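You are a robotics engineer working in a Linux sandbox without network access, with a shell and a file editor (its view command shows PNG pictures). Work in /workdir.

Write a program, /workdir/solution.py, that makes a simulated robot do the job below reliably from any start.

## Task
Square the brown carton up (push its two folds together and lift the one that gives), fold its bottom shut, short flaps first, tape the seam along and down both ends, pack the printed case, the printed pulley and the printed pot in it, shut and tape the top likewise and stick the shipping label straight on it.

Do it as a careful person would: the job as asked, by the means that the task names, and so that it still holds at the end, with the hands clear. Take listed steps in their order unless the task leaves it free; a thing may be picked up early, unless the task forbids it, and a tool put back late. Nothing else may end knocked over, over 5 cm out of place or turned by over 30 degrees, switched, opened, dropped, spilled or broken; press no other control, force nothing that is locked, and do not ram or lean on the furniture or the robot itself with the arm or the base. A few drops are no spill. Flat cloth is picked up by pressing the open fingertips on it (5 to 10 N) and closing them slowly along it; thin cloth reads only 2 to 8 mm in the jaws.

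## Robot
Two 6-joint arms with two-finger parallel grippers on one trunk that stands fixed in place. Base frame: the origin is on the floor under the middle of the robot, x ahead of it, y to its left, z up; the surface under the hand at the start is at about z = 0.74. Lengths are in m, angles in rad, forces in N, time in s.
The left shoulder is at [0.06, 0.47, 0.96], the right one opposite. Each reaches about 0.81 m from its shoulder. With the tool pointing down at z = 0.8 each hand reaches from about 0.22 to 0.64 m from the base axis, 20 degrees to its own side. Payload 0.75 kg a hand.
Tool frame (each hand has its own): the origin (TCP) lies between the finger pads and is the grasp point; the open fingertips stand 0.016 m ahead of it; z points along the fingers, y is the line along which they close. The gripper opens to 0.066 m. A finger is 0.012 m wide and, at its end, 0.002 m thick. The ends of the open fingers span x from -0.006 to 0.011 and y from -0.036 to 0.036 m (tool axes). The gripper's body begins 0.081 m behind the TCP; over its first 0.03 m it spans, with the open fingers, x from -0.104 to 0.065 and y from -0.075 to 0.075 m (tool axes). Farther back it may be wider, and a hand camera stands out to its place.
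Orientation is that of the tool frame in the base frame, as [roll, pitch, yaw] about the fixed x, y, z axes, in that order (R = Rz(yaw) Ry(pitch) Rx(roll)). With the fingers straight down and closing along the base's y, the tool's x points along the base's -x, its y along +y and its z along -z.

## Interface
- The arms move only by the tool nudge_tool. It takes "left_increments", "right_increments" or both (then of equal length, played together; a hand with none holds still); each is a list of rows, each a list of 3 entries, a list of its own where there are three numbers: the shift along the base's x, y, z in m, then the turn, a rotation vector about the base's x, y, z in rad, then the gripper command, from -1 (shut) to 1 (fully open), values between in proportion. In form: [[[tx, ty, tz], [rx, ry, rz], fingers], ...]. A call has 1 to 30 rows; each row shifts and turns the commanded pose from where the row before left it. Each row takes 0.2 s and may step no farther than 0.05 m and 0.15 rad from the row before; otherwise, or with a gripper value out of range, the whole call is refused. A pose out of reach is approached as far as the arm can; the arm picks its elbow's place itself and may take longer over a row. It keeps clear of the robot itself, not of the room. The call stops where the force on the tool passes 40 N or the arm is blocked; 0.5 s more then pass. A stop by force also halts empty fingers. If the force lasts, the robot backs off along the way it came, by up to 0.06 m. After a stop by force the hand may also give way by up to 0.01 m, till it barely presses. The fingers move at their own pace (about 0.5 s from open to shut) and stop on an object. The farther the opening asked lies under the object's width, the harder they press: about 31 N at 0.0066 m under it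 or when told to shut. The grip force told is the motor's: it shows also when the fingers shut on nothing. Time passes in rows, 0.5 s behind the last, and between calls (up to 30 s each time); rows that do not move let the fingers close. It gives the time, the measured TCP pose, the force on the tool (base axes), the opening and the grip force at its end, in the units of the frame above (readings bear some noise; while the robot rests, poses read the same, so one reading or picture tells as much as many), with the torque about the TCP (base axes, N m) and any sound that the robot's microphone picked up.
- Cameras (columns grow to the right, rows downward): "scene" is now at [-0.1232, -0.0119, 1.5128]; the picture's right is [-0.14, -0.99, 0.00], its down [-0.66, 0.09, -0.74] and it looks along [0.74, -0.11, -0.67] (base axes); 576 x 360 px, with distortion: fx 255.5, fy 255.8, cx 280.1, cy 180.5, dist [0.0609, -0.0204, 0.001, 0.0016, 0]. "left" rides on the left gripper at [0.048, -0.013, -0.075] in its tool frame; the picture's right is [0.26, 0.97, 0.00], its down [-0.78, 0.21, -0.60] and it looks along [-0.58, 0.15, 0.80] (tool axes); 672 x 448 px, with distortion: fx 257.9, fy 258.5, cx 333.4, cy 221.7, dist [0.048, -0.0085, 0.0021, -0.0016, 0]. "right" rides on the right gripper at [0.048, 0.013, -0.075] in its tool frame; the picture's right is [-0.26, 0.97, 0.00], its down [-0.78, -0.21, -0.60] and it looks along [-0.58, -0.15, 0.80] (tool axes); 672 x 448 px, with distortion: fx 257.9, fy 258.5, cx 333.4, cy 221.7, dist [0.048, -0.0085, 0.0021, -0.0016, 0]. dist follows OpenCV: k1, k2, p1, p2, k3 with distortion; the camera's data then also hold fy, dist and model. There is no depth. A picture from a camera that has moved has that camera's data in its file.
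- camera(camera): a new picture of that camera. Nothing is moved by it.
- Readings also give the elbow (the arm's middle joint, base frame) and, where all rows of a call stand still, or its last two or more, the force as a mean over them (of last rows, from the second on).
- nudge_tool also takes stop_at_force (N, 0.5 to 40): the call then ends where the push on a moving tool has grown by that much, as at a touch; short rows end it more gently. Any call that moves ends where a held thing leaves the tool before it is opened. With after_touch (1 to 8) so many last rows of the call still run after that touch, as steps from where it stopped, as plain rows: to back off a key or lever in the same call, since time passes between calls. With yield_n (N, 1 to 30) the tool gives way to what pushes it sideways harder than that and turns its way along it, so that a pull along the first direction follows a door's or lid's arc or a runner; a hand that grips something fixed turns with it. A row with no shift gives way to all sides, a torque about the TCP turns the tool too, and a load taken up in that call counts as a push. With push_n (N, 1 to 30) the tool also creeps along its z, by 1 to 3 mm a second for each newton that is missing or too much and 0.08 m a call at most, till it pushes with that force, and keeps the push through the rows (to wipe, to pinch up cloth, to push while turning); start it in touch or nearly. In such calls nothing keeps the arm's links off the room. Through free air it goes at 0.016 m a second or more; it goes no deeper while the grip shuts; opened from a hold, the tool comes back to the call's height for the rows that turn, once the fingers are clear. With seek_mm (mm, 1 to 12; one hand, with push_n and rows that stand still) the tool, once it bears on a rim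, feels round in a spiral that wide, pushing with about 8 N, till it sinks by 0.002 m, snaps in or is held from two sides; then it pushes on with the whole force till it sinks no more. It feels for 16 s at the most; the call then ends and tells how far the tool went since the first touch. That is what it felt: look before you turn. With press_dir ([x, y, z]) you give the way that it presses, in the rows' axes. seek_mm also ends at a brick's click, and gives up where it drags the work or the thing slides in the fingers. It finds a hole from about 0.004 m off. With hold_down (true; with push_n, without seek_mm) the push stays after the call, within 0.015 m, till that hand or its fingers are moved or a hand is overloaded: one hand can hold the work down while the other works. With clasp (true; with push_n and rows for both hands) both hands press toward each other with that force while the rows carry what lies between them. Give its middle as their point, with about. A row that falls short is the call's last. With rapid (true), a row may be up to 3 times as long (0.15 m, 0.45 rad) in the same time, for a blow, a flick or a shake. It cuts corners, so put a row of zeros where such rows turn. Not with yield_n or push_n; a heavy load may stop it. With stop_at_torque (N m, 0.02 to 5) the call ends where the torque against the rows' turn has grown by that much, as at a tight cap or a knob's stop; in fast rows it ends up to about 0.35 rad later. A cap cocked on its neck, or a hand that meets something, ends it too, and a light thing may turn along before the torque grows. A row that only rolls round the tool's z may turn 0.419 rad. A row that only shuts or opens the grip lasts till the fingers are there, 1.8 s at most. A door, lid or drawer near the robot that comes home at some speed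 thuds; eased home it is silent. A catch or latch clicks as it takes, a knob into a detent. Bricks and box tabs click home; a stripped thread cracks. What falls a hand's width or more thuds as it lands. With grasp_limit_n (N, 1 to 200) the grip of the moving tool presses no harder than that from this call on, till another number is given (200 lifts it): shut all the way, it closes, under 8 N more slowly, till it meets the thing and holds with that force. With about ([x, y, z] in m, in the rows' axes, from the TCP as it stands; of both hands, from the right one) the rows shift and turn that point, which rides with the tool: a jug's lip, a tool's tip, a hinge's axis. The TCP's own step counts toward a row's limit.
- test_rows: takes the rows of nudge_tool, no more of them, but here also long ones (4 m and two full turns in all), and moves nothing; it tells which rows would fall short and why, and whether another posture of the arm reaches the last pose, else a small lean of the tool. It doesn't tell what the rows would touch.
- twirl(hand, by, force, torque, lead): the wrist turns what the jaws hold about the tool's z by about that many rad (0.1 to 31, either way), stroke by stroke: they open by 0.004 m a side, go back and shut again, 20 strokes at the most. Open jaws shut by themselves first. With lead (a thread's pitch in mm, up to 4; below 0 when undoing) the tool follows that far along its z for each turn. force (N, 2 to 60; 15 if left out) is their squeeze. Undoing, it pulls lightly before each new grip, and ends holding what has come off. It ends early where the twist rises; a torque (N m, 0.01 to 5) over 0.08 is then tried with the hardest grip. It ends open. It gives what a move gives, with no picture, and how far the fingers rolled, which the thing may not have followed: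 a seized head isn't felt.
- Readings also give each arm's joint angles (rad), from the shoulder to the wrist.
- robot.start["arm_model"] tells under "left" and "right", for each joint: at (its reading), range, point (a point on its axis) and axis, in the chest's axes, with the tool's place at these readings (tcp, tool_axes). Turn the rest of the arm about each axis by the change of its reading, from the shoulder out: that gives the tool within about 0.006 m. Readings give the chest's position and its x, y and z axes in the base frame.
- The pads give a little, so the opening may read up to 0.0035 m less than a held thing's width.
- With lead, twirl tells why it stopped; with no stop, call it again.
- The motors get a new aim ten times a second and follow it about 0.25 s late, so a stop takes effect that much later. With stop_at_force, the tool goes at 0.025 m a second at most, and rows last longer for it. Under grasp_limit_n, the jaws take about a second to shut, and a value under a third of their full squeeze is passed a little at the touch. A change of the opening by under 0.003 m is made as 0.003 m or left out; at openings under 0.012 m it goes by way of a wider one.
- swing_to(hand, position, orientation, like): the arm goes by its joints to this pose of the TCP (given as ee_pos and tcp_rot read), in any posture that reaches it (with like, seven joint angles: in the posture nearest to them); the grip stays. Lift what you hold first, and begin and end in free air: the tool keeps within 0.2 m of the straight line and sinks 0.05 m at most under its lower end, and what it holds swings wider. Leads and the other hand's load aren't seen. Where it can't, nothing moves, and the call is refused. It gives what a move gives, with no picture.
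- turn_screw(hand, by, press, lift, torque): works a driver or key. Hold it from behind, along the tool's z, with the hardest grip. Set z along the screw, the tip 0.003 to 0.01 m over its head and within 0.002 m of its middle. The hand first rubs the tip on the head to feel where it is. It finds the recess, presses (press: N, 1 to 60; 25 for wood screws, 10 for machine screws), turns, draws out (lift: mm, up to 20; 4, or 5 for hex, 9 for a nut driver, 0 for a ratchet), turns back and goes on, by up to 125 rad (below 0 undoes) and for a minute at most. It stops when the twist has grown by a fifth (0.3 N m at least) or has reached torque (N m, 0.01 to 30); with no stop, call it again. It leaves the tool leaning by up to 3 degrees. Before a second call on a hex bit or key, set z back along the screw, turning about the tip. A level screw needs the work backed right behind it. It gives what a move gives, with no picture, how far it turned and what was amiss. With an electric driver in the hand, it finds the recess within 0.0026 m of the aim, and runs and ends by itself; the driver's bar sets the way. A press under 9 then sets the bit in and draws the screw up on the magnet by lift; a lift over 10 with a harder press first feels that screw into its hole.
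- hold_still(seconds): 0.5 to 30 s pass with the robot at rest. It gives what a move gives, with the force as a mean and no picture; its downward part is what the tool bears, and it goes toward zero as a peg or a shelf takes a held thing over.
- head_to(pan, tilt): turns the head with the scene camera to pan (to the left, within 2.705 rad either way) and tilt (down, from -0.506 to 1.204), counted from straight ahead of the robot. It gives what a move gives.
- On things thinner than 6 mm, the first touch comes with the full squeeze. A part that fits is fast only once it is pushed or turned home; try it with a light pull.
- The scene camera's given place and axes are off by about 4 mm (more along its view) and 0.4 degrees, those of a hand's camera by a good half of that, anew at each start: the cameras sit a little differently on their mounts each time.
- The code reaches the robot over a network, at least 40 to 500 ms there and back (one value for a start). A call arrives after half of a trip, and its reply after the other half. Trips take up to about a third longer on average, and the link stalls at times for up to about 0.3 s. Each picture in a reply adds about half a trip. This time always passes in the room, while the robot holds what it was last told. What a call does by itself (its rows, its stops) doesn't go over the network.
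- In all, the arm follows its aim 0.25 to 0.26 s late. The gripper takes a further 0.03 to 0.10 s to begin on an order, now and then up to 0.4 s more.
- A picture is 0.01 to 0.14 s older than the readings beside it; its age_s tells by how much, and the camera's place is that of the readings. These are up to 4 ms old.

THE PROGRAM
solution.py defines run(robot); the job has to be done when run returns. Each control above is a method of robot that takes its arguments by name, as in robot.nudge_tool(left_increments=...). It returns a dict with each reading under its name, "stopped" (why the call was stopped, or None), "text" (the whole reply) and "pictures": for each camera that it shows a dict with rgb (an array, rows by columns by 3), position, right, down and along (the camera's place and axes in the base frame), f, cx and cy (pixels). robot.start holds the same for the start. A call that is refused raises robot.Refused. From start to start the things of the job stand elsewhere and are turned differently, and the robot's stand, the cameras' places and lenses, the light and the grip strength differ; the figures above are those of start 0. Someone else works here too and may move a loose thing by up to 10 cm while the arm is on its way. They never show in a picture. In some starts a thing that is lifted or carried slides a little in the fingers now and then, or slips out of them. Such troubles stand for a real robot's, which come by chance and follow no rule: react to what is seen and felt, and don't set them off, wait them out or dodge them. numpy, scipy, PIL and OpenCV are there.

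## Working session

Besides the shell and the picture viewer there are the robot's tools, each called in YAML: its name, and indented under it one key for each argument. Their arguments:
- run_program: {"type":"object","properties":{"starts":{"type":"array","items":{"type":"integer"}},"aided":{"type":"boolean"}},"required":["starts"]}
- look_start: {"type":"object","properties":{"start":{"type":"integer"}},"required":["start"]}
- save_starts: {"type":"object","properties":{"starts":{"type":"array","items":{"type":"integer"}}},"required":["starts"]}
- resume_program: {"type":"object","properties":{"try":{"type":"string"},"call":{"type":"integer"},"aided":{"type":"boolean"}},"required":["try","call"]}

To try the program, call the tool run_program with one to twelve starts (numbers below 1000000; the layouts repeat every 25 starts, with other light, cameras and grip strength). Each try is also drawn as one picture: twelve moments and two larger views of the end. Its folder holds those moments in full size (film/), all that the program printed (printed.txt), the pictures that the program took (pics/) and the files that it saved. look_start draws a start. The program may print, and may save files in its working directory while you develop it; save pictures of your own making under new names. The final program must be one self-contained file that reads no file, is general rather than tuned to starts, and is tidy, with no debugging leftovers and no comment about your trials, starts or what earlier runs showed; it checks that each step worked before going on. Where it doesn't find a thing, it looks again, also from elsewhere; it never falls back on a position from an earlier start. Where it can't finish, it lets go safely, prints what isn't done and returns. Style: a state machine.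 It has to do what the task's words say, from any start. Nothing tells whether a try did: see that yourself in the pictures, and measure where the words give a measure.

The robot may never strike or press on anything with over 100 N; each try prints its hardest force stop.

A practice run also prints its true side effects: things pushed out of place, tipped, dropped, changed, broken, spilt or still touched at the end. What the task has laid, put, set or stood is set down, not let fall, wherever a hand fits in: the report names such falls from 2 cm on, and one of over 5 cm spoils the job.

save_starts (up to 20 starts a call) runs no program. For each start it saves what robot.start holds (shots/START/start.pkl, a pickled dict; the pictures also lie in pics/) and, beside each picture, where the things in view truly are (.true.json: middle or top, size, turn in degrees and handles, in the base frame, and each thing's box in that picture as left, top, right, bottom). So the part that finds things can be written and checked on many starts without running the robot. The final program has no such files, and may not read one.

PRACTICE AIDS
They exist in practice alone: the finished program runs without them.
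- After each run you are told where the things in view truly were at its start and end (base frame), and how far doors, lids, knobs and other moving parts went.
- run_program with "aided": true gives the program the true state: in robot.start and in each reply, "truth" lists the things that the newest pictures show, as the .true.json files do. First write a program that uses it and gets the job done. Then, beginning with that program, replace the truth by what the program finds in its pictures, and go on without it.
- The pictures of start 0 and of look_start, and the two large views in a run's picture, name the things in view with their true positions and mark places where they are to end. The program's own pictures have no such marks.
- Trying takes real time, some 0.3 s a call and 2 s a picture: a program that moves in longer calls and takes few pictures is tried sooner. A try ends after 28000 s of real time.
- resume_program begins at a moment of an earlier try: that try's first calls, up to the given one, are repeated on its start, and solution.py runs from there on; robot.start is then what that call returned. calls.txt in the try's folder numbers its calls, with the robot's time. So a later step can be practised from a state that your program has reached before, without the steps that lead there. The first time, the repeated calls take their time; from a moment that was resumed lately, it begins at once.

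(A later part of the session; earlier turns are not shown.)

View /workdir/runs/156_start300/film.png

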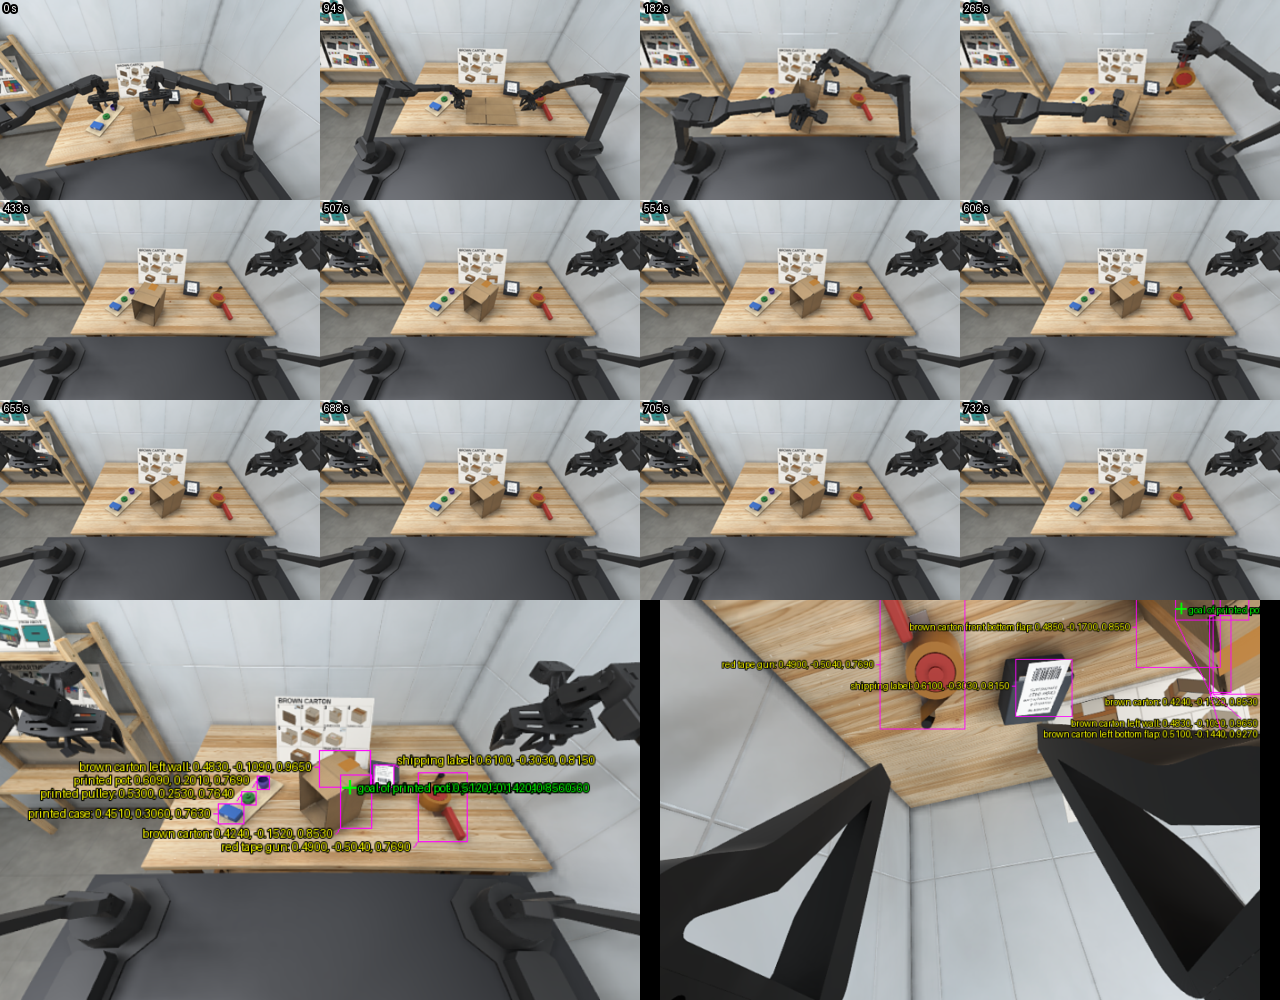

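View /workdir/runs/156_start322/film.png

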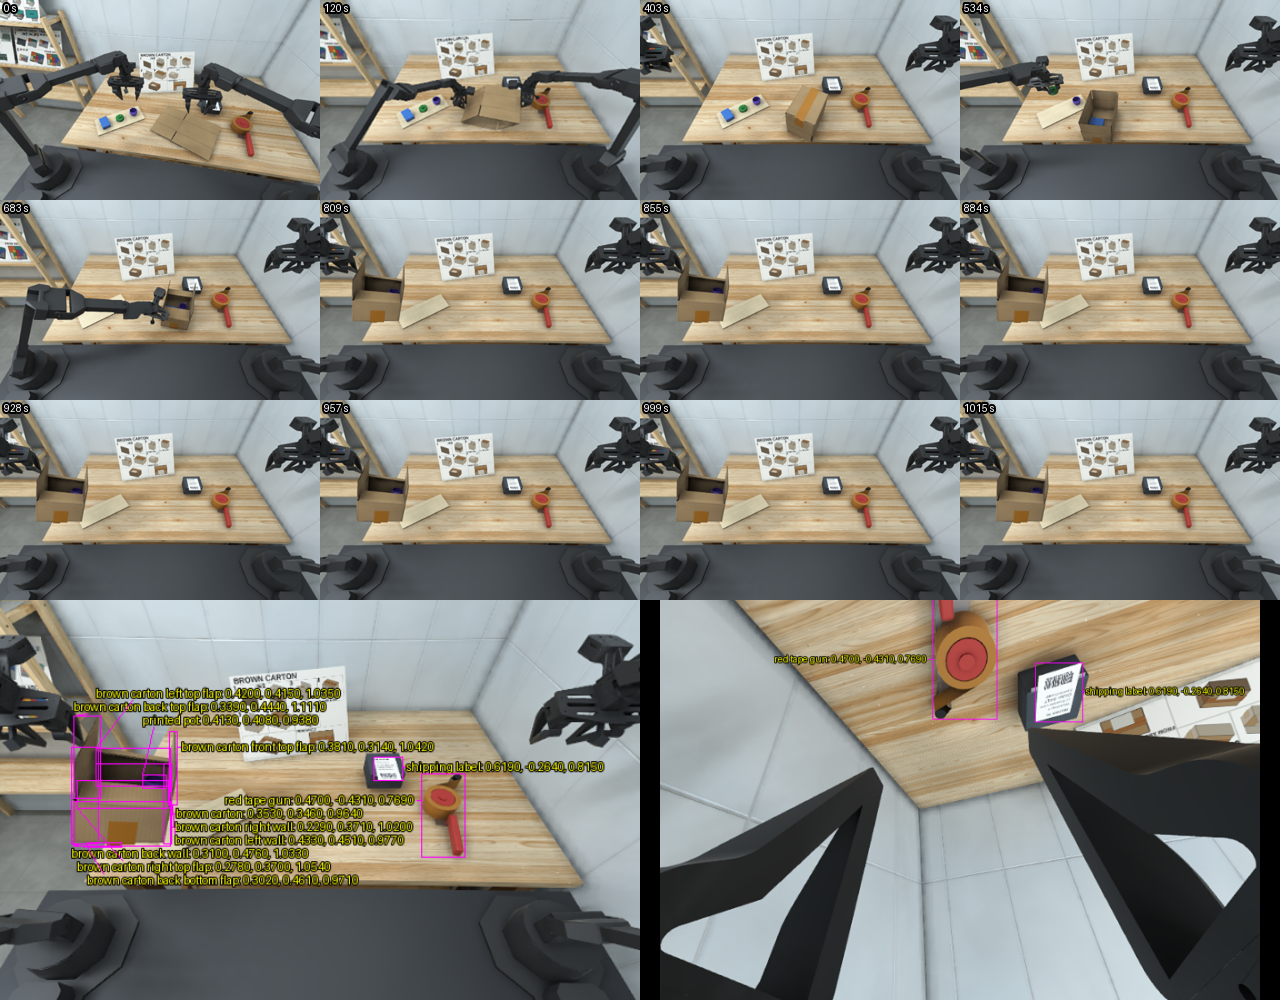

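```bash
cd /workdir && sed -n '1478,1608p;1690,1762p;1945,2004p' solution.py
```

```text
    def choose_place(self, plan, near, yaws, options=(None,), check=lambda carton: 1):
        """The best place for a piece of work, as near to a given one as is easy: (carton, option)."""
        places = grid(vec(0.44, -0.02, 0), X, Y, (0.24, 0.36), 0.01).reshape(-1, 3)
        found = []
        for yaw, (rank, option) in itertools.product([near.yaw, *rad(yaws)], enumerate(options)):
            carton = near.but(yaw=yaw)
            points, moves = plan(carton, option)
            away = np.vstack([places - near.foot * LEVEL, np.zeros(3)])
            on_table = (points[:, 0].min() + np.ptp(points[:, 0]) / 4 + away[:, 0] - self.room.front) / 0.03
            ease = np.minimum(self.reach(moves, away, 2.0), on_table)
            away, ease = away[ease > -0.25], ease[ease > -0.25]
            points = np.vstack([points] + [gripper_points(path) for _, path in moves])
            ease = np.minimum(ease, self.room.clearance(points, away) / 0.015)
            way = norm(away, axis=1) + 0.15 * abs(wrap(yaw - near.yaw))
            price = 1.5 * way + 0.55 * (near is self.carton) * (way > 0) + 0.03 * rank - 0.1 * np.clip(ease - 1, 0, 1)
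            ease = np.minimum(ease, 1)
            found += [(ease[k], price[k], carton.centre + away[k], yaw, option) for k in np.flatnonzero(ease > -0.4)]
        best, most = None, -np.inf
        for ease, price, place, yaw, option in sorted(found, key=lambda f: f[1] - f[0])[:400]:
            if ease - price > most:
                carton = near.but(place=place, yaw=yaw)
                ease = min(ease, check(carton))
                if ease > -0.4 and ease - price > most:
                    best, most = (carton, option), ease - price
        if not best:
            raise Failed("there is no place for the carton within reach")
        return best

    def drag_way(self, goal):
        """The places that the carton passes on its way to a goal, and the ease of that way."""
        now = self.carton
        if self.is_at(goal):
            return [], 1
        ways, paths = [], towing_paths if now.up and self.taped <= (now.up > 0) else drag_paths
        for aside in (np.zeros(3), -0.03 * X, 0.04 * Y - 0.02 * X, 0.04 * Y, -0.03 * Y):
            stops = [now.but(place=now.centre + (goal.centre - now.centre) * f + aside * min(1, 4 * f, 4 - 4 * f),
                             yaw=now.yaw + wrap(goal.yaw - now.yaw) * f) for f in np.linspace(0, 1, 9)]
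            ease = min(1, self.room.clearance(np.vstack([c.outline() for c in stops[1:]])) / 0.01 + 0.7)
            ways.append((stops, min(ease, *self.reach(paths(stops).items())) if ease > 0 else ease))
            if ways[-1][1] >= 1:
                break
        return strongest(ways)

    def plan_opening(self):
        """A place to open the carton, and how far it may slide there."""
        return self.choose_place(opening, self.carton, np.arange(-125, -80, 6), (0.1, 0.07, 0.13),
                                 lambda flat: self.drag_way(flat)[1])

    def plan_closing(self, near, check):
        return self.choose_place(closing, near, np.arange(-40, -4, 5), check=check)

    def plan_packing(self, near, check=lambda carton: 1):
        handy = [name for name in self.unpacked if name in self.parts and self.pick_way(name, self.room)[1] > -0.6]
        return self.choose_place(packing, near, np.arange(-65, 0, 10), (1, -1), lambda carton: min(
            check(carton), wrist_room(carton),
            *(self.pick_way(name, self.room.beside(carton))[1] + 0.5 for name in handy)))

    def pick_way(self, name, room):
        """The best way for the left hand to lean at a part, as (direction, degrees), and its ease."""
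        place, yaw = self.parts[name]
        if name != "case":
            yaw = bearing(from_shoulder("left", place))
        best, angles = (None, -np.inf), (0, 180) if name == "case" else (0, 30, -30, 60, -60, 90, -90)
        for angle, lean in itertools.product(angles, (25, 15, 35)):
            way, price = (heading(yaw + rad(angle)), lean), abs(lean - 25) / 30
            if 1 - price > best[1]:
                path = picking_path(name, place, *way, self.slot_side)
                ease = min(room.clearance(gripper_points(path), but=(name, "board")) / 0.01,
                           *self.reach([("left", path)]))
                best = strongest([best, (way, ease - price)])
        return best

    def plan_labelling(self):
        """The way to take the label, as (grasp, pitch), and a place for the carton that suits it."""
        def ease(way, room):
            points = gripper_points(densify(peeling_path(self.label, *way)))
            return min(room.clearance(points, but=("label", "feeder", "leaflet")), points[:, 2].min() - TABLE) / 0.015

        def worth(way):
            free = min(ease(way, self.room), *self.reach([("right", peeling_path(self.label, *way))]))
            stays = min(ease(way, self.room.beside(self.carton)), *self.reach(labelling(self.carton, way[0])[1]))
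            return free + 0.4 * max(stays, 0) - 0.01 * way[1] - 0.003 * abs(way[0][0] - 25)

        way = max(itertools.product(itertools.product((15, 25, 35, 45), (1, -1)), (18, 25, 33, 42)), key=worth)
        return way, self.choose_place(
            labelling, self.carton, np.arange(-40, 11, 10), way[:1],
            lambda carton: min(ease(way, self.room.beside(carton)), self.drag_way(carton)[1]))[0]

    def see_carton(self, *guesses, shears=(0,)):
        """Finds the carton, shaped like one of the guesses: near them, else farther off."""
        views, found = [self.body.picture("scene")], []
        for reach, swing in ((0.035, 10), (0.14, 40)):
            found += [locate(views, guess, reach, swing, shears) for guess in guesses or [self.carton]]
            carton, strength = strongest(found)
            if strength > 0.5:
                break
        if strength < 0.34:
            raise Failed("the carton is not to be seen as it should be")
        self.carton, self.last_look, self.bound_for = carton, views[0], None
        return carton

    def check_carton(self):
        """A last look, past the hands, before they close in."""
        alike = likeness(self.last_look, self.body.picture("scene"), self.carton)
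        if alike < 0.62:
            raise Failed("the carton has been moved")

    def drag(self, goal):
        """Slides the flat or the sealed carton to a place, under the fingertips of both hands."""
        body, stops = self.body, self.drag_way(goal)[0]
        above, on = drag_paths(stops, 0.028), drag_paths(stops, -0.009)
        body.go(grip=dict(left=-1, right=-1), **{h: [shifted(above[h][0], 0.08 * Z)] + on[h] for h in HANDS})
        body.move(**{h: above[h][0] for h in HANDS})
        body.settle(*HANDS)
        self.check_carton()
        body.move(**{h: on[h][0] for h in HANDS}, step=0.012)
        body.move(**on, step=0.012)
        body.move(**{h: above[h][-1] for h in HANDS})
        body.rest()
        self.see_carton(goal, stops[0])

    def place_flat(self):
        goal, self.slide = self.plan_opening()
        if self.is_at(goal):
            return "open_up"
        self.drag(goal)
        return "open_up" if self.is_at(goal, 0.012) else "place_flat"

    def is_at(self, goal, within=1e-6):
        return norm(goal.centre - self.carton.centre) + 0.1 * abs(wrap(goal.yaw - self.carton.yaw)) < within

    def place_open(self):
        """Tows the standing carton by a flap to where the next piece of work can be done."""
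        body = self.body
        packs = self.carton.up > 0 and self.unpacked
        goal, option = (self.plan_packing if packs else self.plan_closing)(
            self.carton, lambda carton: self.drag_way(carton)[1] + 0.5)
        self.slot_side = option or self.slot_side
        stops = self.drag_way(goal)[0]
        if stops:
            path = towing_paths(stops)["left"]
            body.go(grip=dict(left=1), left=[shifted(path[0], 0.075 * Z + 0.03 * self.carton.n)] + path)
            body.move(left=shifted(path[0], 0.045 * Z))
            body.settle("left")
            self.check_carton()
            body.move(left=path[0], step=0.012)
            body.grip(left=-1)
            if body.width("left") < 0.001:
                raise Failed("the flap is not in the fingers")
            body.move(left=[shifted(pose, 0.003 * Z) for pose in path], step=0.015)
            body.grip(left=0)
            self.carton = goal
            self.back_off("left")
            self.see_carton(shears=(-6, 0, 6))
            if not self.is_at(goal, 0.015):
                return "place_open"
        return "seek_part" if packs else "fold_long" if self.creased else "fold_short"

    def fold_short(self):
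        """Folds the short flaps in and pinches them against their walls, so that they stay down."""
        body = self.body
        paths = short_flap_paths(self.carton)
        body.go(grip=dict(left=1, right=1), **paths)
        body.move(**{h: paths[h][1] for h in HANDS})
        body.settle(*HANDS)
        self.check_carton()
        self.carton = self.carton.folded(60, 0)
        for stage in (slice(2, 4), slice(4, 6), slice(6, None)):
            body.move(**{h: paths[h][stage] for h in HANDS}, step=0.012)
        deep = {h: body.lag(h)[2] < 0.016 for h in HANDS}       # bent that far, a flap stays down without a full pinch
        body.grip(left=-1, right=-1)
        self.creased = all(body.width(h) > 0.005 and (body.width(h) < 0.012 or deep[h]) for h in HANDS)
        body.grip(left=1, right=1)
        body.move(**{h: shifted(paths[h][-1], 0.13 * Z) for h in HANDS}, step=0.015)
        if not self.creased:
            raise Failed("a short flap has not gone down")
        body.rest()
        self.see_carton(squared(self.carton).folded(90, 0), shears=(-4, 0, 4))
        return "fold_long"

    def fold_long(self):
        body = self.body
        (_, stop), (_, far), (_, near), (_, both) = long_flap_paths(self.carton)
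        body.go(grip=dict(left=-1, right=1), left=far + both, right=stop + near)
        body.move(left=far[1], right=stop[1])
        body.settle(*HANDS)
        self.check_carton()
        body.move(right=stop[2], step=0.012)
        body.move(left=far[2:4], step=0.012)
        body.move(left=far[4:], step=0.012, push=dict(left=-9 * Z))
        body.move(right=near[:2])
        body.move(right=near[2], step=0.012, push=dict(left=-12 * Z - 4 * self.carton.n))
        body.move(right=near[3], step=0.012)
        body.move(right=near[4:6], step=0.012, push=dict(left=-9 * Z, right=-11 * Z))
        body.move(left=both[0], push=dict(left=0 * Z))
        body.move(left=both[1], grip=dict(left=1))
        body.move(left=both[2], step=0.012, push=dict(left=-14 * Z))
        body.move(right=near[6:], push=dict(right=0 * Z))
        body.rest("right")
        self.carton, score = find_seam(body.picture("left"), self.carton.folded(90, 90))
        if score < 0.06:
            raise Failed("the long flaps do not meet")
        return "take_gun"

    def check_tape(self):
        """Looks whether the tape runs all along the seam and down both ends."""
        body, carton = self.body, self.carton
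        looks = [looking(carton.lid + about_z(carton.yaw) @ vec(along, across, height), carton.lid + END * carton.u,
                         carton.yaw + roll)
                 for along, across, height, roll in itertools.product(
                     (0.22, 0.2), (-0.17, -0.21), (0.13, 0.16), (1.8, 1.3))]
        body.go(right=self.easiest("right", looks))
        far = body.picture("right")
        body.rest("right")
        carton = self.see_carton(*(carton.folded(90, angle) for angle in (90, 70, 45)))
        scene = body.picture("scene")
        self.note_things(scene)
        close = locate([far], carton, 0.02, 5)[0]       # as the hand's camera sees it
        down = np.outer(np.arange(0.018, 0.031 if self.retaped else 0.043, 0.006), Z)
        strip = [tape_on(view, points, carton.n) - least for view, points, least in (
            (far, close.lid + END * close.u - down, 0.06),
            (scene, carton.lid + np.outer(np.linspace(0.1, -0.1, 23), carton.u), 0.07),
            (scene, carton.lid - END * carton.u - down, 0.14))]
        self.retaped = np.hstack(strip).min() < 0
        if self.retaped:
            return "fold_long"
        self.taped, self.creased = self.taped + 1, False
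        return "turn_over" if carton.up < 0 else "place_shut"

    def span(self):
        """Distance between the fingertips of the two hands."""
        (p, R), (q, S) = map(self.body.where, HANDS)
        return norm(p + R @ TIP - q - S @ TIP)

    def turn_over(self):
        body = self.body
        start = self.choose_place(clasp, self.carton, np.arange(-40, 11, 5),
                                  check=lambda c: self.drag_way(c)[1] + 0.5)[0]
        if not self.is_at(start):
            self.drag(start)
            return "turn_over"
        goal = self.plan_packing(Carton((0.39, 0.03), rad(-25), 1, 180 - start.shear, start.flaps))[0]
        goal = self.choose_place(clasp, goal, np.arange(-40, 11, 5),
                                 check=lambda c: min(self.reach(turning_paths(start, c).items())))[0]
        paths = turning_paths(start, goal)
        body.go(grip=dict(left=1, right=1), **paths)
        body.move(**{h: paths[h][1] for h in HANDS})
        body.settle(*HANDS)
        self.check_carton()
        body.move(**{h: paths[h][2] for h in HANDS}, step=0.01)
        self.bound_for, spans = goal, []
        for middle, A, lean in turning_frames(start, goal):
            body.move(**clasping(middle, A, lean), step=0.015, angle=0.08,
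                      push={h: -9 * side(h) * A[:, 1] for h in HANDS})
            spans.append(self.span())
            if spans[-1] < max(0.135, spans[0] - 0.014):
                raise Failed("the carton has slipped from the hands")
        self.carton = goal
        body.move(**{h: paths[h][-2] for h in HANDS}, step=0.006, push={h: 0 * Z for h in HANDS})
        body.move(**{h: paths[h][-1] for h in HANDS})
        body.rest()
        self.see_carton(shears=(-4, 0, 4))
        return "place_open"
```

```bash
cd /workdir && sed -n '1028,1044p;1066,1108p;1188,1218p;2071,2091p;2201,2213p' solution.py; echo; ls runs/156_start300/pics | grep png | tr '\n' ' ' | cut -c 380-; echo; ls runs/156_start322/pics | grep png | tr '\n' ' '| cut -c 380-; ls runs/156_start300/film runs/156_start300
```

```text
def fold_poses(carton, slide, shear, gap=0.0, lift=0.0):
    """Open fingers at the two folds of the opening carton, so far off them and over them.

    The flat carton gives only if it is pushed at the height of its creases. Later the right fingers'
    sides bear on their fold from above, so that they can go on alone once the walls stand upright.
    """
    u, a = carton.u, rad(shear)
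    left_fold = opened(carton, slide, shear).foot - (0.11 + 0.075 * np.cos(a)) * u
    right_fold = left_fold + (0.22 + 0.15 * np.cos(a) + 0.002 * np.sin(a)) * u + (0.0027 + 0.153 * np.sin(a)) * Z
    lean = np.interp(shear, (45, 85), (20, 44))
    depth = np.interp(shear, (25, 45, 85), (0, 0.008, 0.014))
    return {"left": tip_at(left_fold - gap * u + (lift + 0.01 * np.sin(rad(lean))) * Z,
                           tilted(u, lean), vec(-0.001, 0, 0.016)),
            "right": tip_at(right_fold + gap * u + lift * Z, tilted(-u, np.interp(shear, (20, 45, 85), (24, 5, -12))),
                            vec(-0.001 - 0.21 * depth, 0, 0.016 - depth))}


def short_flap_paths(carton):
    """The inner fingertip of each open hand bends a short flap in, until the hand straddles flap and wall.

    If the carton is askew, the hands work nearer to its sharp corners, which squares it.
    """
    hinge, paths = carton.centre + Carton.SHORT_HINGE * Z, {h: [] for h in HANDS}
    corner = np.clip(0.09 * carton.rise @ carton.u, -0.018, 0.018) * carton.rise
    for h, (inward, height) in itertools.product(HANDS, (
            (-0.035, 0.1), (-0.025, 0.062), (0, 0.06), (0.026, 0.048), (0.04, 0.025), (0.042, 0), (0.035, -0.03))):
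        out, late = -side(h) * carton.u, np.interp(inward, (-0.025, 0.026), (0, 1))
        lean = -0.21 * out + 0.1 * carton.n if h == "left" else -0.21 * late * out + (0.45 - 0.21 * late) * carton.n
        R = axes(lean - Z, carton.n)
        inner = vec(0.004, -0.034 * np.sign(R[:, 1] @ out), 0.016)
        aside = -side(h) * np.interp(height, (-0.03, 0.025), (0.3, 1)) * corner
        paths[h].append(tip_at(hinge + (0.11 - inward) * out + aside + height * Z, R, inner))
    return paths


def squared(carton):
    """The standing carton as folding its short flaps leaves it."""
    return carton.but(yaw=carton.yaw + 0.4 * carton.up * rad(90 - carton.shear), shear=90)


def over_lid(carton, way, lean, *places):
    """Poses with the fingertips at places along the lid, across it and over it.

    The tool leans toward a direction that is counted from the carton's length.
    """
    R = tilted(heading(carton.yaw + rad(way)), lean)
    return [tip_at(carton.lid + np.array(place) @ np.array([carton.u, carton.n, Z]), R) for place in places]


def long_flap_paths(carton):
    """The right hand backs the carton up while the left folds the far flap; then the right folds the near
    one, and the left takes over both with open fingers."""
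    return [("right", over_lid(carton, 90, 38, (-0.02, -0.12, 0.11), (-0.02, -0.12, 0.026), (-0.02, -0.083, 0.026))),
            ("left", over_lid(carton, -18, 40, (-0.04, 0.125, 0.12), (-0.04, 0.125, 0.056), (-0.04, 0.048, 0.054),
                              (-0.04, 0.02, 0.042), (-0.04, 0.012, 0.026), (-0.04, 0.024, 0))),
            ("right", over_lid(carton, 90, 38, (-0.02, -0.115, 0.026), (0, -0.115, 0.06), (0, -0.058, 0.058),
                               (0, -0.032, 0.044), (0, -0.023, 0.026), (0, -0.03, 0),
                               (0, -0.03, 0.04), (0, -0.12, 0.1))),
            ("left", over_lid(carton, -18, 40, (-0.04, 0.038, 0.076))
             + over_lid(carton, 0, 35, (-0.09, 0.004, 0.076), (-0.09, 0.002, 0)))]
def clasping(middle, A, lean, gap=0.0):
    """Open fingertips of both hands on the long walls of the carton, whose axes are A.

    The tips hold only while they stand nearly square on the card.
    """
    poses = {}
    for h, roll in zip(HANDS, (163, 25)):
        out, line = side(h) * Y, about_y(rad(roll)) @ X
        z = np.cross(out, line) * np.sin(rad(lean)) - out * np.cos(rad(lean))
        poses[h] = tip_at(middle + A @ ((Carton.WIDTH / 2 + Carton.BOARD + gap) * out - 0.02 * Z),
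                          A @ axes(z, np.cross(line, z)))
    return poses


def turning_frames(start, goal):
    """Middle and axes of the carton, and the hands' lean, while it is turned over in the air."""
    high = vec(0.385, -0.01, 0.98)
    stages = ([(start.centre + height * Z, start.yaw, 0, -12) for height in (0, 0.06)]
              + [(high, rad(-15), 45 * k, 4 * k - 8) for k in range(5)]
              + [(goal.centre + height * Z, goal.yaw, 180, 12) for height in (0.08, 0.015, -0.002)])
    return [(middle, about_z(yaw) @ about_y(-rad(angle)), lean) for middle, yaw, angle, lean in stages]


def turning_paths(start, goal):
    frames = turning_frames(start, goal)
    (a, A, first), (b, B, last) = frames[0], frames[-1]
    poses = ([clasping(a + 0.1 * Z, A, first - 20, 0.025), clasping(a, A, first, 0.015)]
             + [clasping(*frame) for frame in frames]
             + [clasping(b + 0.005 * Z, B, last, 0.015), clasping(b + 0.13 * Z, B, last + 25, 0.03)])
    return {h: [pose[h] for pose in poses] for h in HANDS}

    def check_part(self):
        """Looks into the carton. If the part is not there, looks for it all round."""
        body, name, carton = self.body, self.unpacked[0], self.carton
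        body.go(left=self.easiest("left", [
            looking(carton.foot + 0.27 * Z - 0.03 * heading(carton.yaw + roll), carton.foot, carton.yaw + roll)
            for roll in (0, -0.5, -1.0, -1.5)]))
        view = body.picture("left")
        inside = grid(carton.foot + 0.02 * Z, carton.u, carton.n, (0.22, 0.15), 0.002)
        area = view.sample(inside, coloured(view, name).astype(np.float32)).sum() * 0.002 ** 2
        if area > 0.0005:
            self.unpacked.remove(name)
            self.room.boxes.pop(name, None)
            body.rest("left")
            self.see_carton()
            return "seek_part" if self.unpacked else "place_open"
        for stop in SURVEY:
            body.go(left=surveying("left", *stop))
            if self.see_part(body.picture("left"), name):
                return "pick_part"
        raise Failed("the %s is nowhere to be seen" % name)

    def back_off(self, hand):
        """Lifts an empty hand off whatever it touches, and takes it to its resting place."""
        body, arm = self.body, self.body.arms[hand]
        p, R = body.goal(hand)
        up, inward = max(0.05, self.carton.top + 0.04 - p[2]) * Z, -from_shoulder(hand, p)
        for path in ([(p + 0.03 * Z, R), (p + up + back * inward, R)] for back in (0, 0.03, 0.08)):
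            if arm.follow(densify([(p, R)] + path))[1] > -0.1:
                body.move(**{hand: path[0]}, push={hand: 0 * Z}, step=0.012)
                body.move(**{hand: path[1]})
                break
        arm.push = np.zeros(3)
        body.rest(hand)


png 128_scene.png 142_left.png 143_scene.png 145_right.png 149_right.png 166_left.png 168_left.png 194_left.png 197_left.png 201_left.png 205_left.png 209_left.png 212_left.png 257_right.png 260_scene.png 261_scene.png 266_scene.png 282_scene.png 288_scene.png 296_scene.png 297_scene.png 303_scene.png 313_scene.png 314_scene.png 319_scene.png 327_scene.png 328_scene.png 332_scene.png 342_scene.png 343_scene.png 351_scene.png 352_scene.png 360_scene.png 361_scene.png 369_scene.png 370_scene.png 378_scene.png 379_scene.png 387_scene.png 388_scene.png 396_scene.png 397_scene.png 405_scene.png 406_scene.png 414_scene.png 415_scene.png 423_scene.png 424_scene.png 432_scene.png 433_scene.png 441_scene.png 442_scene.png 

png 126_scene.png 140_left.png 141_scene.png 143_right.png 145_right.png 162_left.png 164_left.png 192_left.png 195_left.png 199_left.png 203_left.png 207_left.png 210_left.png 252_right.png 254_scene.png 255_scene.png 260_scene.png 276_scene.png 280_scene.png 288_scene.png 289_scene.png 292_left.png 296_left.png 301_scene.png 304_scene.png 309_left.png 311_scene.png 312_scene.png 316_left.png 318_left.png 323_scene.png 327_scene.png 332_left.png 334_scene.png 335_scene.png 341_left.png 343_left.png 348_scene.png 350_scene.png 355_left.png 357_scene.png 361_scene.png 369_scene.png 374_scene.png 383_scene.png 386_scene.png 401_left.png 402_scene.png 404_right.png 408_right.png 424_left.png 426_left.png 441_right.png 443_scene.png 444_scene.png 448_scene.png 463_scene.png 464_scene.png 472_scene.png 473_scene.png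 481_scene.png 482_scene.png 490_scene.png 491_scene.png 499_scene.png 500_scene.png 508_scene.png 509_scene.png 517_scene.png 518_scene.png 526_scene.png 527_scene.png 535_scene.png 536_scene.png 544_scene.png 545_scene.png 553_scene.png 554_scene.png 562_scene.png 563_scene.png 571_scene.png 572_scene.png 580_scene.png 581_scene.png 589_scene.png 590_scene.png 
runs/156_start300:
calls.txt
film
film.png
pics
printed.txt
solution.py

runs/156_start300/film:
00_0s.png
01_94s.png
02_182s.png
03_265s.png
04_433s.png
05_507s.png
06_554s.png
07_606s.png
08_655s.png
09_688s.png
10_705s.png
11_732s.png
```

```bash
cd /workdir && awk '$2>385 && $2<470' runs/156_start300/calls.txt | awk '{printf "%s:%s:%s ", $1,$2,substr($4,1,5)}'; echo; echo; awk '$2>625 && $2<812' runs/156_start322/calls.txt | awk '{printf "%s:%s:%s ", $1,$2,substr($4,1,5)}'; sed -n '251,420p' solution.py
```

```text
229:386.6:nudge 230:386.8:camer 231:390.0:nudge 232:390.2:camer 233:392.3:camer 234:398.8:nudge 235:400.3:nudge 236:401.2:nudge 237:402.1:nudge 238:402.3:camer 239:403.5:nudge 240:404.4:nudge 241:406.1:nudge 242:408.1:nudge 243:410.7:nudge 244:413.4:nudge 245:416.1:nudge 246:418.8:nudge 247:421.3:nudge 248:423.0:nudge 249:424.1:nudge 250:425.4:nudge 251:427.3:nudge 252:432.8:nudge 253:433.0:camer 254:439.3:nudge 255:440.4:nudge 256:441.3:nudge 257:442.2:nudge 258:443.1:nudge 259:443.3:camer 260:444.3:nudge 261:445.6:nudge 262:446.5:nudge 263:451.4:nudge 264:452.7:nudge 265:453.6:nudge 266:455.1:nudge 267:455.2:camer 268:456.1:camer 269:462.5:nudge 270:463.6:nudge 271:464.6:nudge 272:465.4:nudge 273:466.3:nudge 274:466.5:camer 275:468.1:nudge 276:469.4:nudge 

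341:626.8:nudge 342:628.0:nudge 343:629.0:nudge 344:630.0:nudge 345:630.2:camer 346:632.4:nudge 347:634.4:nudge 348:635.9:nudge 349:637.3:nudge 350:638.6:nudge 351:641.2:nudge 352:648.1:nudge 353:649.0:nudge 354:649.3:camer 355:653.3:nudge 356:654.6:nudge 357:654.9:camer 358:656.9:nudge 359:659.7:nudge 360:661.3:nudge 361:663.9:nudge 362:665.5:nudge 363:667.3:nudge 364:668.7:nudge 365:670.5:nudge 366:672.1:nudge 367:673.5:nudge 368:675.6:nudge 369:677.8:nudge 370:681.4:nudge 371:682.4:swing 372:682.7:camer 373:683.2:camer 374:690.0:nudge 375:690.2:camer 376:691.8:nudge 377:692.8:nudge 378:693.8:nudge 379:694.1:camer 380:695.8:nudge 381:699.2:nudge 382:700.8:nudge 383:702.6:nudge 384:704.3:nudge 385:705.3:nudge 386:706.5:nudge 387:707.5:nudge 388:708.5:nudge 389:710.1:nudge 390:716.9:nudge 391:717.9:nudge 392:718.9:nudge 393:719.9:nudge 394:720.1:camer 395:721.7:nudge 396:722.0:camer 397:723.2:nudge 398:724.5:nudge 399:725.6:nudge 400:729.4:nudge 401:730.4:swing 402:737.2:nudge 403:738.6:nudge 404:740.2:nudge 405:741.8:nudge 406:743.3:nudge 407:744.7:nudge 408:746.5:nudge 409:748.3:nudge 410:752.8:nudge 411:753.0:camer 412:756.6:nudge 413:756.9:camer 414:758.8:camer 415:763.4:nudge 416:764.8:nudge 417:765.8:nudge 418:766.0:camer 419:767.8:nudge 420:770.6:nudge 421:772.5:nudge 422:774.1:nudge 423:776.0:nudge 424:777.5:nudge 425:778.9:nudge 426:780.1:nudge 427:784.2:nudge 428:785.3:swing 429:786.6:nudge 430:787.8:nudge 431:791.8:nudge 432:792.8:swing 433:793.1:camer 434:794.1:camer 435:799.7:nudge 436:801.1:nudge 437:802.0:nudge 438:803.7:nudge 439:805.0:nudge 440:806.0:nudge 441:807.6:nudge 442:807.9:camer 443:809.0:camer     def play(self, paths, grip=None, push=None, again=2, **options):
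        """Runs joint paths, one row each 0.2 s. A shorter path waits at its end.

        Meanwhile the hands' pushes change evenly to those given.
        """
        for h, value in (grip or {}).items():
            self.arms[h].grip = value
            paths.setdefault(h, [self.arms[h].goal])
        for h in push or {}:
            paths.setdefault(h, [self.arms[h].goal] * 4)
        count = max(len(path) for path in paths.values())
        paths = {h: np.array(path)[np.minimum(np.arange(count), len(path) - 1)] for h, path in paths.items()}
        rows = {h: [] for h in paths}
        for i in range(count):
            steps = {}
            for h, path in paths.items():
                arm = self.arms[h]
                arm.push = arm.push + ((push or {}).get(h, arm.push) - arm.push) / (count - i)
                aim = arm.command(path[i], arm.goal)
                steps[h] = aim[0] - arm.sent[0], rotvec(aim[1] @ arm.sent[1].T)
                arm.goal, arm.sent = path[i], aim
            n = int(max(max(norm(d) / 0.049, norm(a) / 0.148) for d, a in steps.values())) + 1
            for h, (d, a) in steps.items():
                rows[h] += [[(d / n).tolist(), (a / n).tolist(), float(self.arms[h].grip)]] * n
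        short = set()
        for i in range(0, len(rows[h]), 30):
            self.take(self.robot.nudge_tool(**{h + "_increments": r[i:i + 30] for h, r in rows.items()}, **options))
            if self.reply["stopped"]:
                return self.resume(paths, again)
            short |= {h for h in paths if h + " hand out of reach" in self.reply["text"]}
        for h in short:
            self.arms[h].lose_track()
            if norm(self.lag(h)) > 0.04:
                raise Failed("the %s arm falls short of its path" % h)

    def resume(self, paths, again):
        """After a stop. In a stretched or loaded arm mere friction can read as a large force; it goes on slowly."""
        arms, why = self.arms, self.reply["stopped"]
        done = sum(norm(path - arms[h].q, axis=1) for h, path in paths.items()).argmin()
        rest = {h: [arm.q, *(paths[h][done:] if h in paths else [arm.goal])] for h, arm in arms.items()}
        push = {h: arm.push for h, arm in arms.items()}
        doubtful = any(h + " hand" in why and (arm.q[2] < 1.25 or arm.push.any() or arm.load[0])
                       for h, arm in arms.items())
        for arm in arms.values():
            arm.lose_track()
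            arm.goal, arm.push = arm.q, np.zeros(3)
        if not (again and doubtful and "force" in why and "other arm" not in why):
            raise Failed("an arm was stopped: " + why)
        self.play({h: np.vstack([np.linspace(a, b, 4)[1:] for a, b in zip(path, path[1:])])
                   for h, path in rest.items()}, push=push, again=again - 1)

    def move(self, left=None, right=None, step=0.03, angle=0.11, grip=None, push=None):
        """Straight lines through poses; the hands reach their nth poses together."""
        ways = {h: [w] if isinstance(w, tuple) else list(w)
                for h, w in zip(HANDS, (left, right)) if w is not None}
        last = {h: self.goal(h) for h in ways}
        dense = {h: [] for h in ways}
        for k in range(max(map(len, ways.values()), default=0)):
            aim = {h: w[min(k, len(w) - 1)] for h, w in ways.items()}
            n = int(max(max(norm(aim[h][0] - last[h][0]) / step,
                            norm(rotvec(aim[h][1] @ last[h][1].T)) / angle) for h in ways)) + 1
            for h in ways:
                dense[h] += [between(last[h], aim[h], (i + 1) / n) for i in range(n)]
            last = aim
        paths = {}
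        for h in ways:
            paths[h], margin = self.arms[h].follow(dense[h])
            if margin < -0.2:
                raise Failed("the %s arm cannot follow its path" % h)
        self.play(paths, grip, push)

    def grip(self, squeeze=200, **values):
        self.play({}, values, grasp_limit_n=squeeze)

    def press(self, **forces):
        self.play({}, push=forces)

    def settle(self, *hands, tolerance=0.002):
        """In free air: learns what the arms still lack, and makes it up."""
        for attempt in range(3):
            off = [h for h in hands if norm(self.lag(h)) > tolerance]
            if not off:
                return
            for h in off:
                arm = self.arms[h]
                error = arm.goal - arm.q
                wrong = np.abs(error) > 0.002
                # a joint that merely ran on at the end of a quick move tells nothing
                arm.trim = np.clip(arm.trim + 0.8 * error * wrong * ((error * arm.way > 0) | (attempt > 0)),
                                   -0.08, 0.08)
                arm.way = np.where(wrong, np.sign(error), arm.way)
            self.play({h: [self.arms[h].goal] for h in off})

    def touch(self, *hands, way=-Z, step=0.0025, most=0.025):
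        """Steps on until the hands bear on something."""
        free = {h: self.lag(h) @ way for h in hands}
        for _ in range(int(most / step)):
            before = {h: self.lag(h) @ way for h in free}
            self.move(**{h: shifted(self.goal(h), step * way) for h in free})
            now = {h: self.lag(h) @ way for h in free}
            free = {h: max(free[h], now[h]) for h in free
                    if (before[h] - now[h] < 0.6 * step or min(free[h], 0) - now[h] < 0.003)
                    and -self.force(h) @ way < 17}
            if not free:
                return
        raise Failed("nothing was felt where something should be")

    def swing(self, hand, q):
        """By the robot's own planner: the only way to bend the wrist to its other side, or to set the command."""
        arm = self.arms[hand]
        p, R = arm.pose(q - arm.offset)
        way = np.sign(q - arm.q)
        self.take(self.robot.swing_to(
            hand=hand, position=p.tolist(), orientation=Rotation.from_matrix(R).as_euler("xyz").tolist(),
            like=np.insert(q * arm.signs, 2, 0).tolist()))
        arm.goal, arm.sent, arm.way, arm.astray = q, (p, R), way, False
        if np.abs(arm.q - q).max() > 0.3:
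            raise Failed("the %s arm did not reach its posture" % hand)

    def posture(self, hand, poses):
        """The joints at the first pose from which the whole path can be followed best."""
        arm = self.arms[hand]
        margin, bend = max(zip(arm.margins(poses)[:, 0], (1, -1)),
                           key=lambda m: min(m[0], 0.2) + 0.1 * (m[1] * arm.goal[4] > 0 and m[0] > 0))
        if margin < -0.15:
            raise Failed("the %s arm cannot reach there" % hand)
        return arm.solve(poses[0], bend)

    def route(self, hand, q):
        """Joint path to q: the fingertips go straight while the wrist joints turn evenly."""
        arm = self.arms[hand]
        q0, p0, p1 = arm.goal, arm.pose()[0], arm.pose(q)[0]
        n = int(max(np.abs(q - q0)[3:].sum() / 0.2, np.abs(q - q0).max() / 0.11, norm(p1 - p0) / 0.04)) + 2
        path = []
        for f in np.arange(1, n + 1) / n:
            now = q0 + (q - q0) * f
            for _ in range(4):
                (p, _), J = arm.chain(now)
                J = J[:3, :3]
                now[:3] += J.T @ np.linalg.solve(J @ J.T + 1e-3 * np.eye(3), p0 + (p1 - p0) * f - p)
                now[2] = max(now[2], min(q0[2], q[2], 0.7))
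            path.append(now)
        return path

    def go(self, grip=None, **targets):
        """Through free air to joint postures, or to the beginning of paths."""
        paths = {}
        for h, target in targets.items():
            q = target if isinstance(target, np.ndarray) else self.posture(
                h, [target] if isinstance(target, tuple) else target)
            arm = self.arms[h]
            if q[4] * arm.goal[4] < 0:
                self.play({h: self.route(h, arm.resting(arm.goal[4]))})
                self.swing(h, arm.resting(q[4]))
            paths[h] = self.route(h, q)
        self.play(paths, grip)
        for h in targets:
            self.regain(h)

    def regain(self, hand):
        """In free air: sets the commanded pose anew, if a stop has left it in doubt."""
        astray = self.arms[hand].astray
        if astray:
            self.swing(hand, self.arms[hand].goal)
        return astray

    def rest(self, *hands):
        for h in hands or HANDS:
            self.arms[h].trim = np.zeros(6)
        self.go(**{h: self.arms[h].resting() for h in hands or HANDS})
```

```bash
cd /workdir && python3 - <<'EOF'
import cv2,numpy as np
def sheet(run,names,out,cols=4):
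    ims=[]
    for n in names:
        im=cv2.imread(f'runs/{run}/pics/{n}.png')
        if 'scene' in n: im=im[90:300,130:445]
        im=cv2.resize(im,(450,300),interpolation=cv2.INTER_CUBIC); cv2.putText(im,n,(4,16),0,0.55,(0,255,255),1); ims.append(im)
    while len(ims)%cols: ims.append(ims[0]*0)
    cv2.imwrite(out,np.vstack([np.hstack(ims[i:i+cols]) for i in range(0,len(ims),cols)]))
sheet('156_start300',['261_scene','266_scene','282_scene','288_scene','296_scene','303_scene'],'/tmp/a.png',3)
sheet('156_start322',['355_left','369_scene','374_scene','383_scene','386_scene','401_left','402_scene','404_right','408_right','441_right','443_scene','448_scene'],'/tmp/b.png')
EOF
sed -n '570,662p' solution.py
```

```text
class Carton:
    """Where the carton is and how it is folded.

    Its axes: u along its length, v from bottom to top, w from the front wall to the back wall.
    `shear` is the angle between the walls; `flaps` holds how far the short and the long flaps
    are folded in, at the bottom and at the top.
    """
    LENGTH, WIDTH, BOARD = 0.22, 0.15, 0.0035       # inside, and the board's thickness
    SHORT_HINGE, LONG_HINGE, FLAP = 0.0465, 0.0505, 0.0755

    def __init__(self, place, yaw, up, shear=90, flaps=((0, 0), (0, 0))):
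        """up: 0 lying on its front wall, -1 bottom up, 1 top up."""
        self.yaw, self.up, self.shear, self.flaps = yaw, up, shear, flaps
        self.u = heading(yaw)
        self.n = np.cross(Z, self.u)
        self.v = up * Z if up else self.n
        self.w = np.cross(self.u, self.v)
        self.R = np.column_stack([self.u, self.v, self.w])
        self.rise = self.u * np.cos(rad(shear)) + self.w * np.sin(rad(shear))       # along the short walls
        if not up:
            height = self.WIDTH / 2 * np.sin(rad(shear)) + self.BOARD
        else:
            height = self.LONG_HINGE + (self.BOARD if flaps[up < 0][1] > 45 else self.FLAP)
        self.centre = vec(place[0], place[1], TABLE + height)
        self.foot = vec(place[0], place[1], TABLE)
        self.lid = self.centre + (self.LONG_HINGE + self.BOARD) * Z
        self.upper_flaps = flaps[up > 0]
        self.top = self.lid[2] + self.FLAP * np.cos(rad(min(self.upper_flaps)))
        self.track = np.column_stack([-self.u, self.n, Z])      # the tape's axes: ahead, across and up

    def but(self, **changes):
        return Carton(**{**dict(place=self.centre, yaw=self.yaw, up=self.up, shear=self.shear,
                                flaps=self.flaps), **changes})

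    def folded(self, short, long):
        """The same carton with the flaps of its upper end folded so far."""
        flaps = list(self.flaps)
        flaps[self.up > 0] = short, long
        return self.but(flaps=tuple(flaps))

    def panels(self):
        """Outer faces of walls and flaps, each as a corner, two sides and whether it is a flap."""
        corner = self.centre - self.LENGTH / 2 * self.u - self.WIDTH / 2 * self.rise
        panels = []
        for k, side in enumerate((self.LENGTH * self.u, self.WIDTH * self.rise,
                                  -self.LENGTH * self.u, -self.WIDTH * self.rise)):
            along = unit(side)
            out = np.cross(self.v, along)
            hinge = (self.LONG_HINGE, self.SHORT_HINGE)[k % 2]
            panels.append((corner + self.BOARD * out - hinge * self.v, side, 2 * hinge * self.v, False))
            for end, angles in zip((-self.v, self.v), self.flaps):
                a = rad(angles[1 - k % 2])
                face = out * np.cos(a) + end * np.sin(a)
                panels.append((corner + hinge * end + self.BOARD * face + 0.003 * along, side - 0.006 * along,
                               self.FLAP * (end * np.cos(a) - out * np.sin(a)), True))
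            corner = corner + side
        return panels

    def edges(self, spacing=0.012):
        """Points on the edges that show in pictures, and the edges' directions."""
        points, directions = [], []
        for corner, a, b, flap in self.panels():
            lines = [(corner, b), (corner + a, b)]
            if flap:
                lines.append((corner + b, a))
                if abs(unit(b) @ self.v) < 0.8:
                    lines.append((corner, a))
            for start, side in lines:
                count = int(norm(side) / spacing)
                points.append(start + np.outer((np.arange(count) + 0.5) / count, side))
                directions.append(np.tile(unit(side), (count, 1)))
        return np.vstack(points), np.vstack(directions)

    def outline(self):
        """Points round the carton where it meets the table."""
        half = (self.LENGTH / 2 + self.WIDTH / 2 * abs(np.cos(rad(self.shear))) + self.BOARD,
                self.WIDTH / 2 + self.BOARD if self.up else self.LONG_HINGE + self.FLAP)
        line, ends = np.linspace(-1, 1, 9), np.repeat([-1, 1], 9)
        ring = np.vstack([np.column_stack([np.tile(line, 2), ends]), np.column_stack([ends, np.tile(line, 2)])])
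        return self.foot + ring * half @ np.array([self.u, self.n])

    def hides(self, points, eye):
        hidden = np.zeros(len(points), bool)
        sight = eye - points
        for corner, a, b, _ in self.panels():
            normal = unit(np.cross(a, b))
            f = (corner - points) @ normal / (sight @ normal + 1e-9)
            hit = points + f[:, None] * sight - corner
            hidden |= ((f * norm(sight, axis=1) > 0.002) & (f < 1)
                       & (np.abs(hit @ unit(a) - norm(a) / 2) < norm(a) / 2 + 0.002)
                       & (np.abs(hit @ unit(b) - norm(b) / 2) < norm(b) / 2 - 0.001))
        return hidden
```

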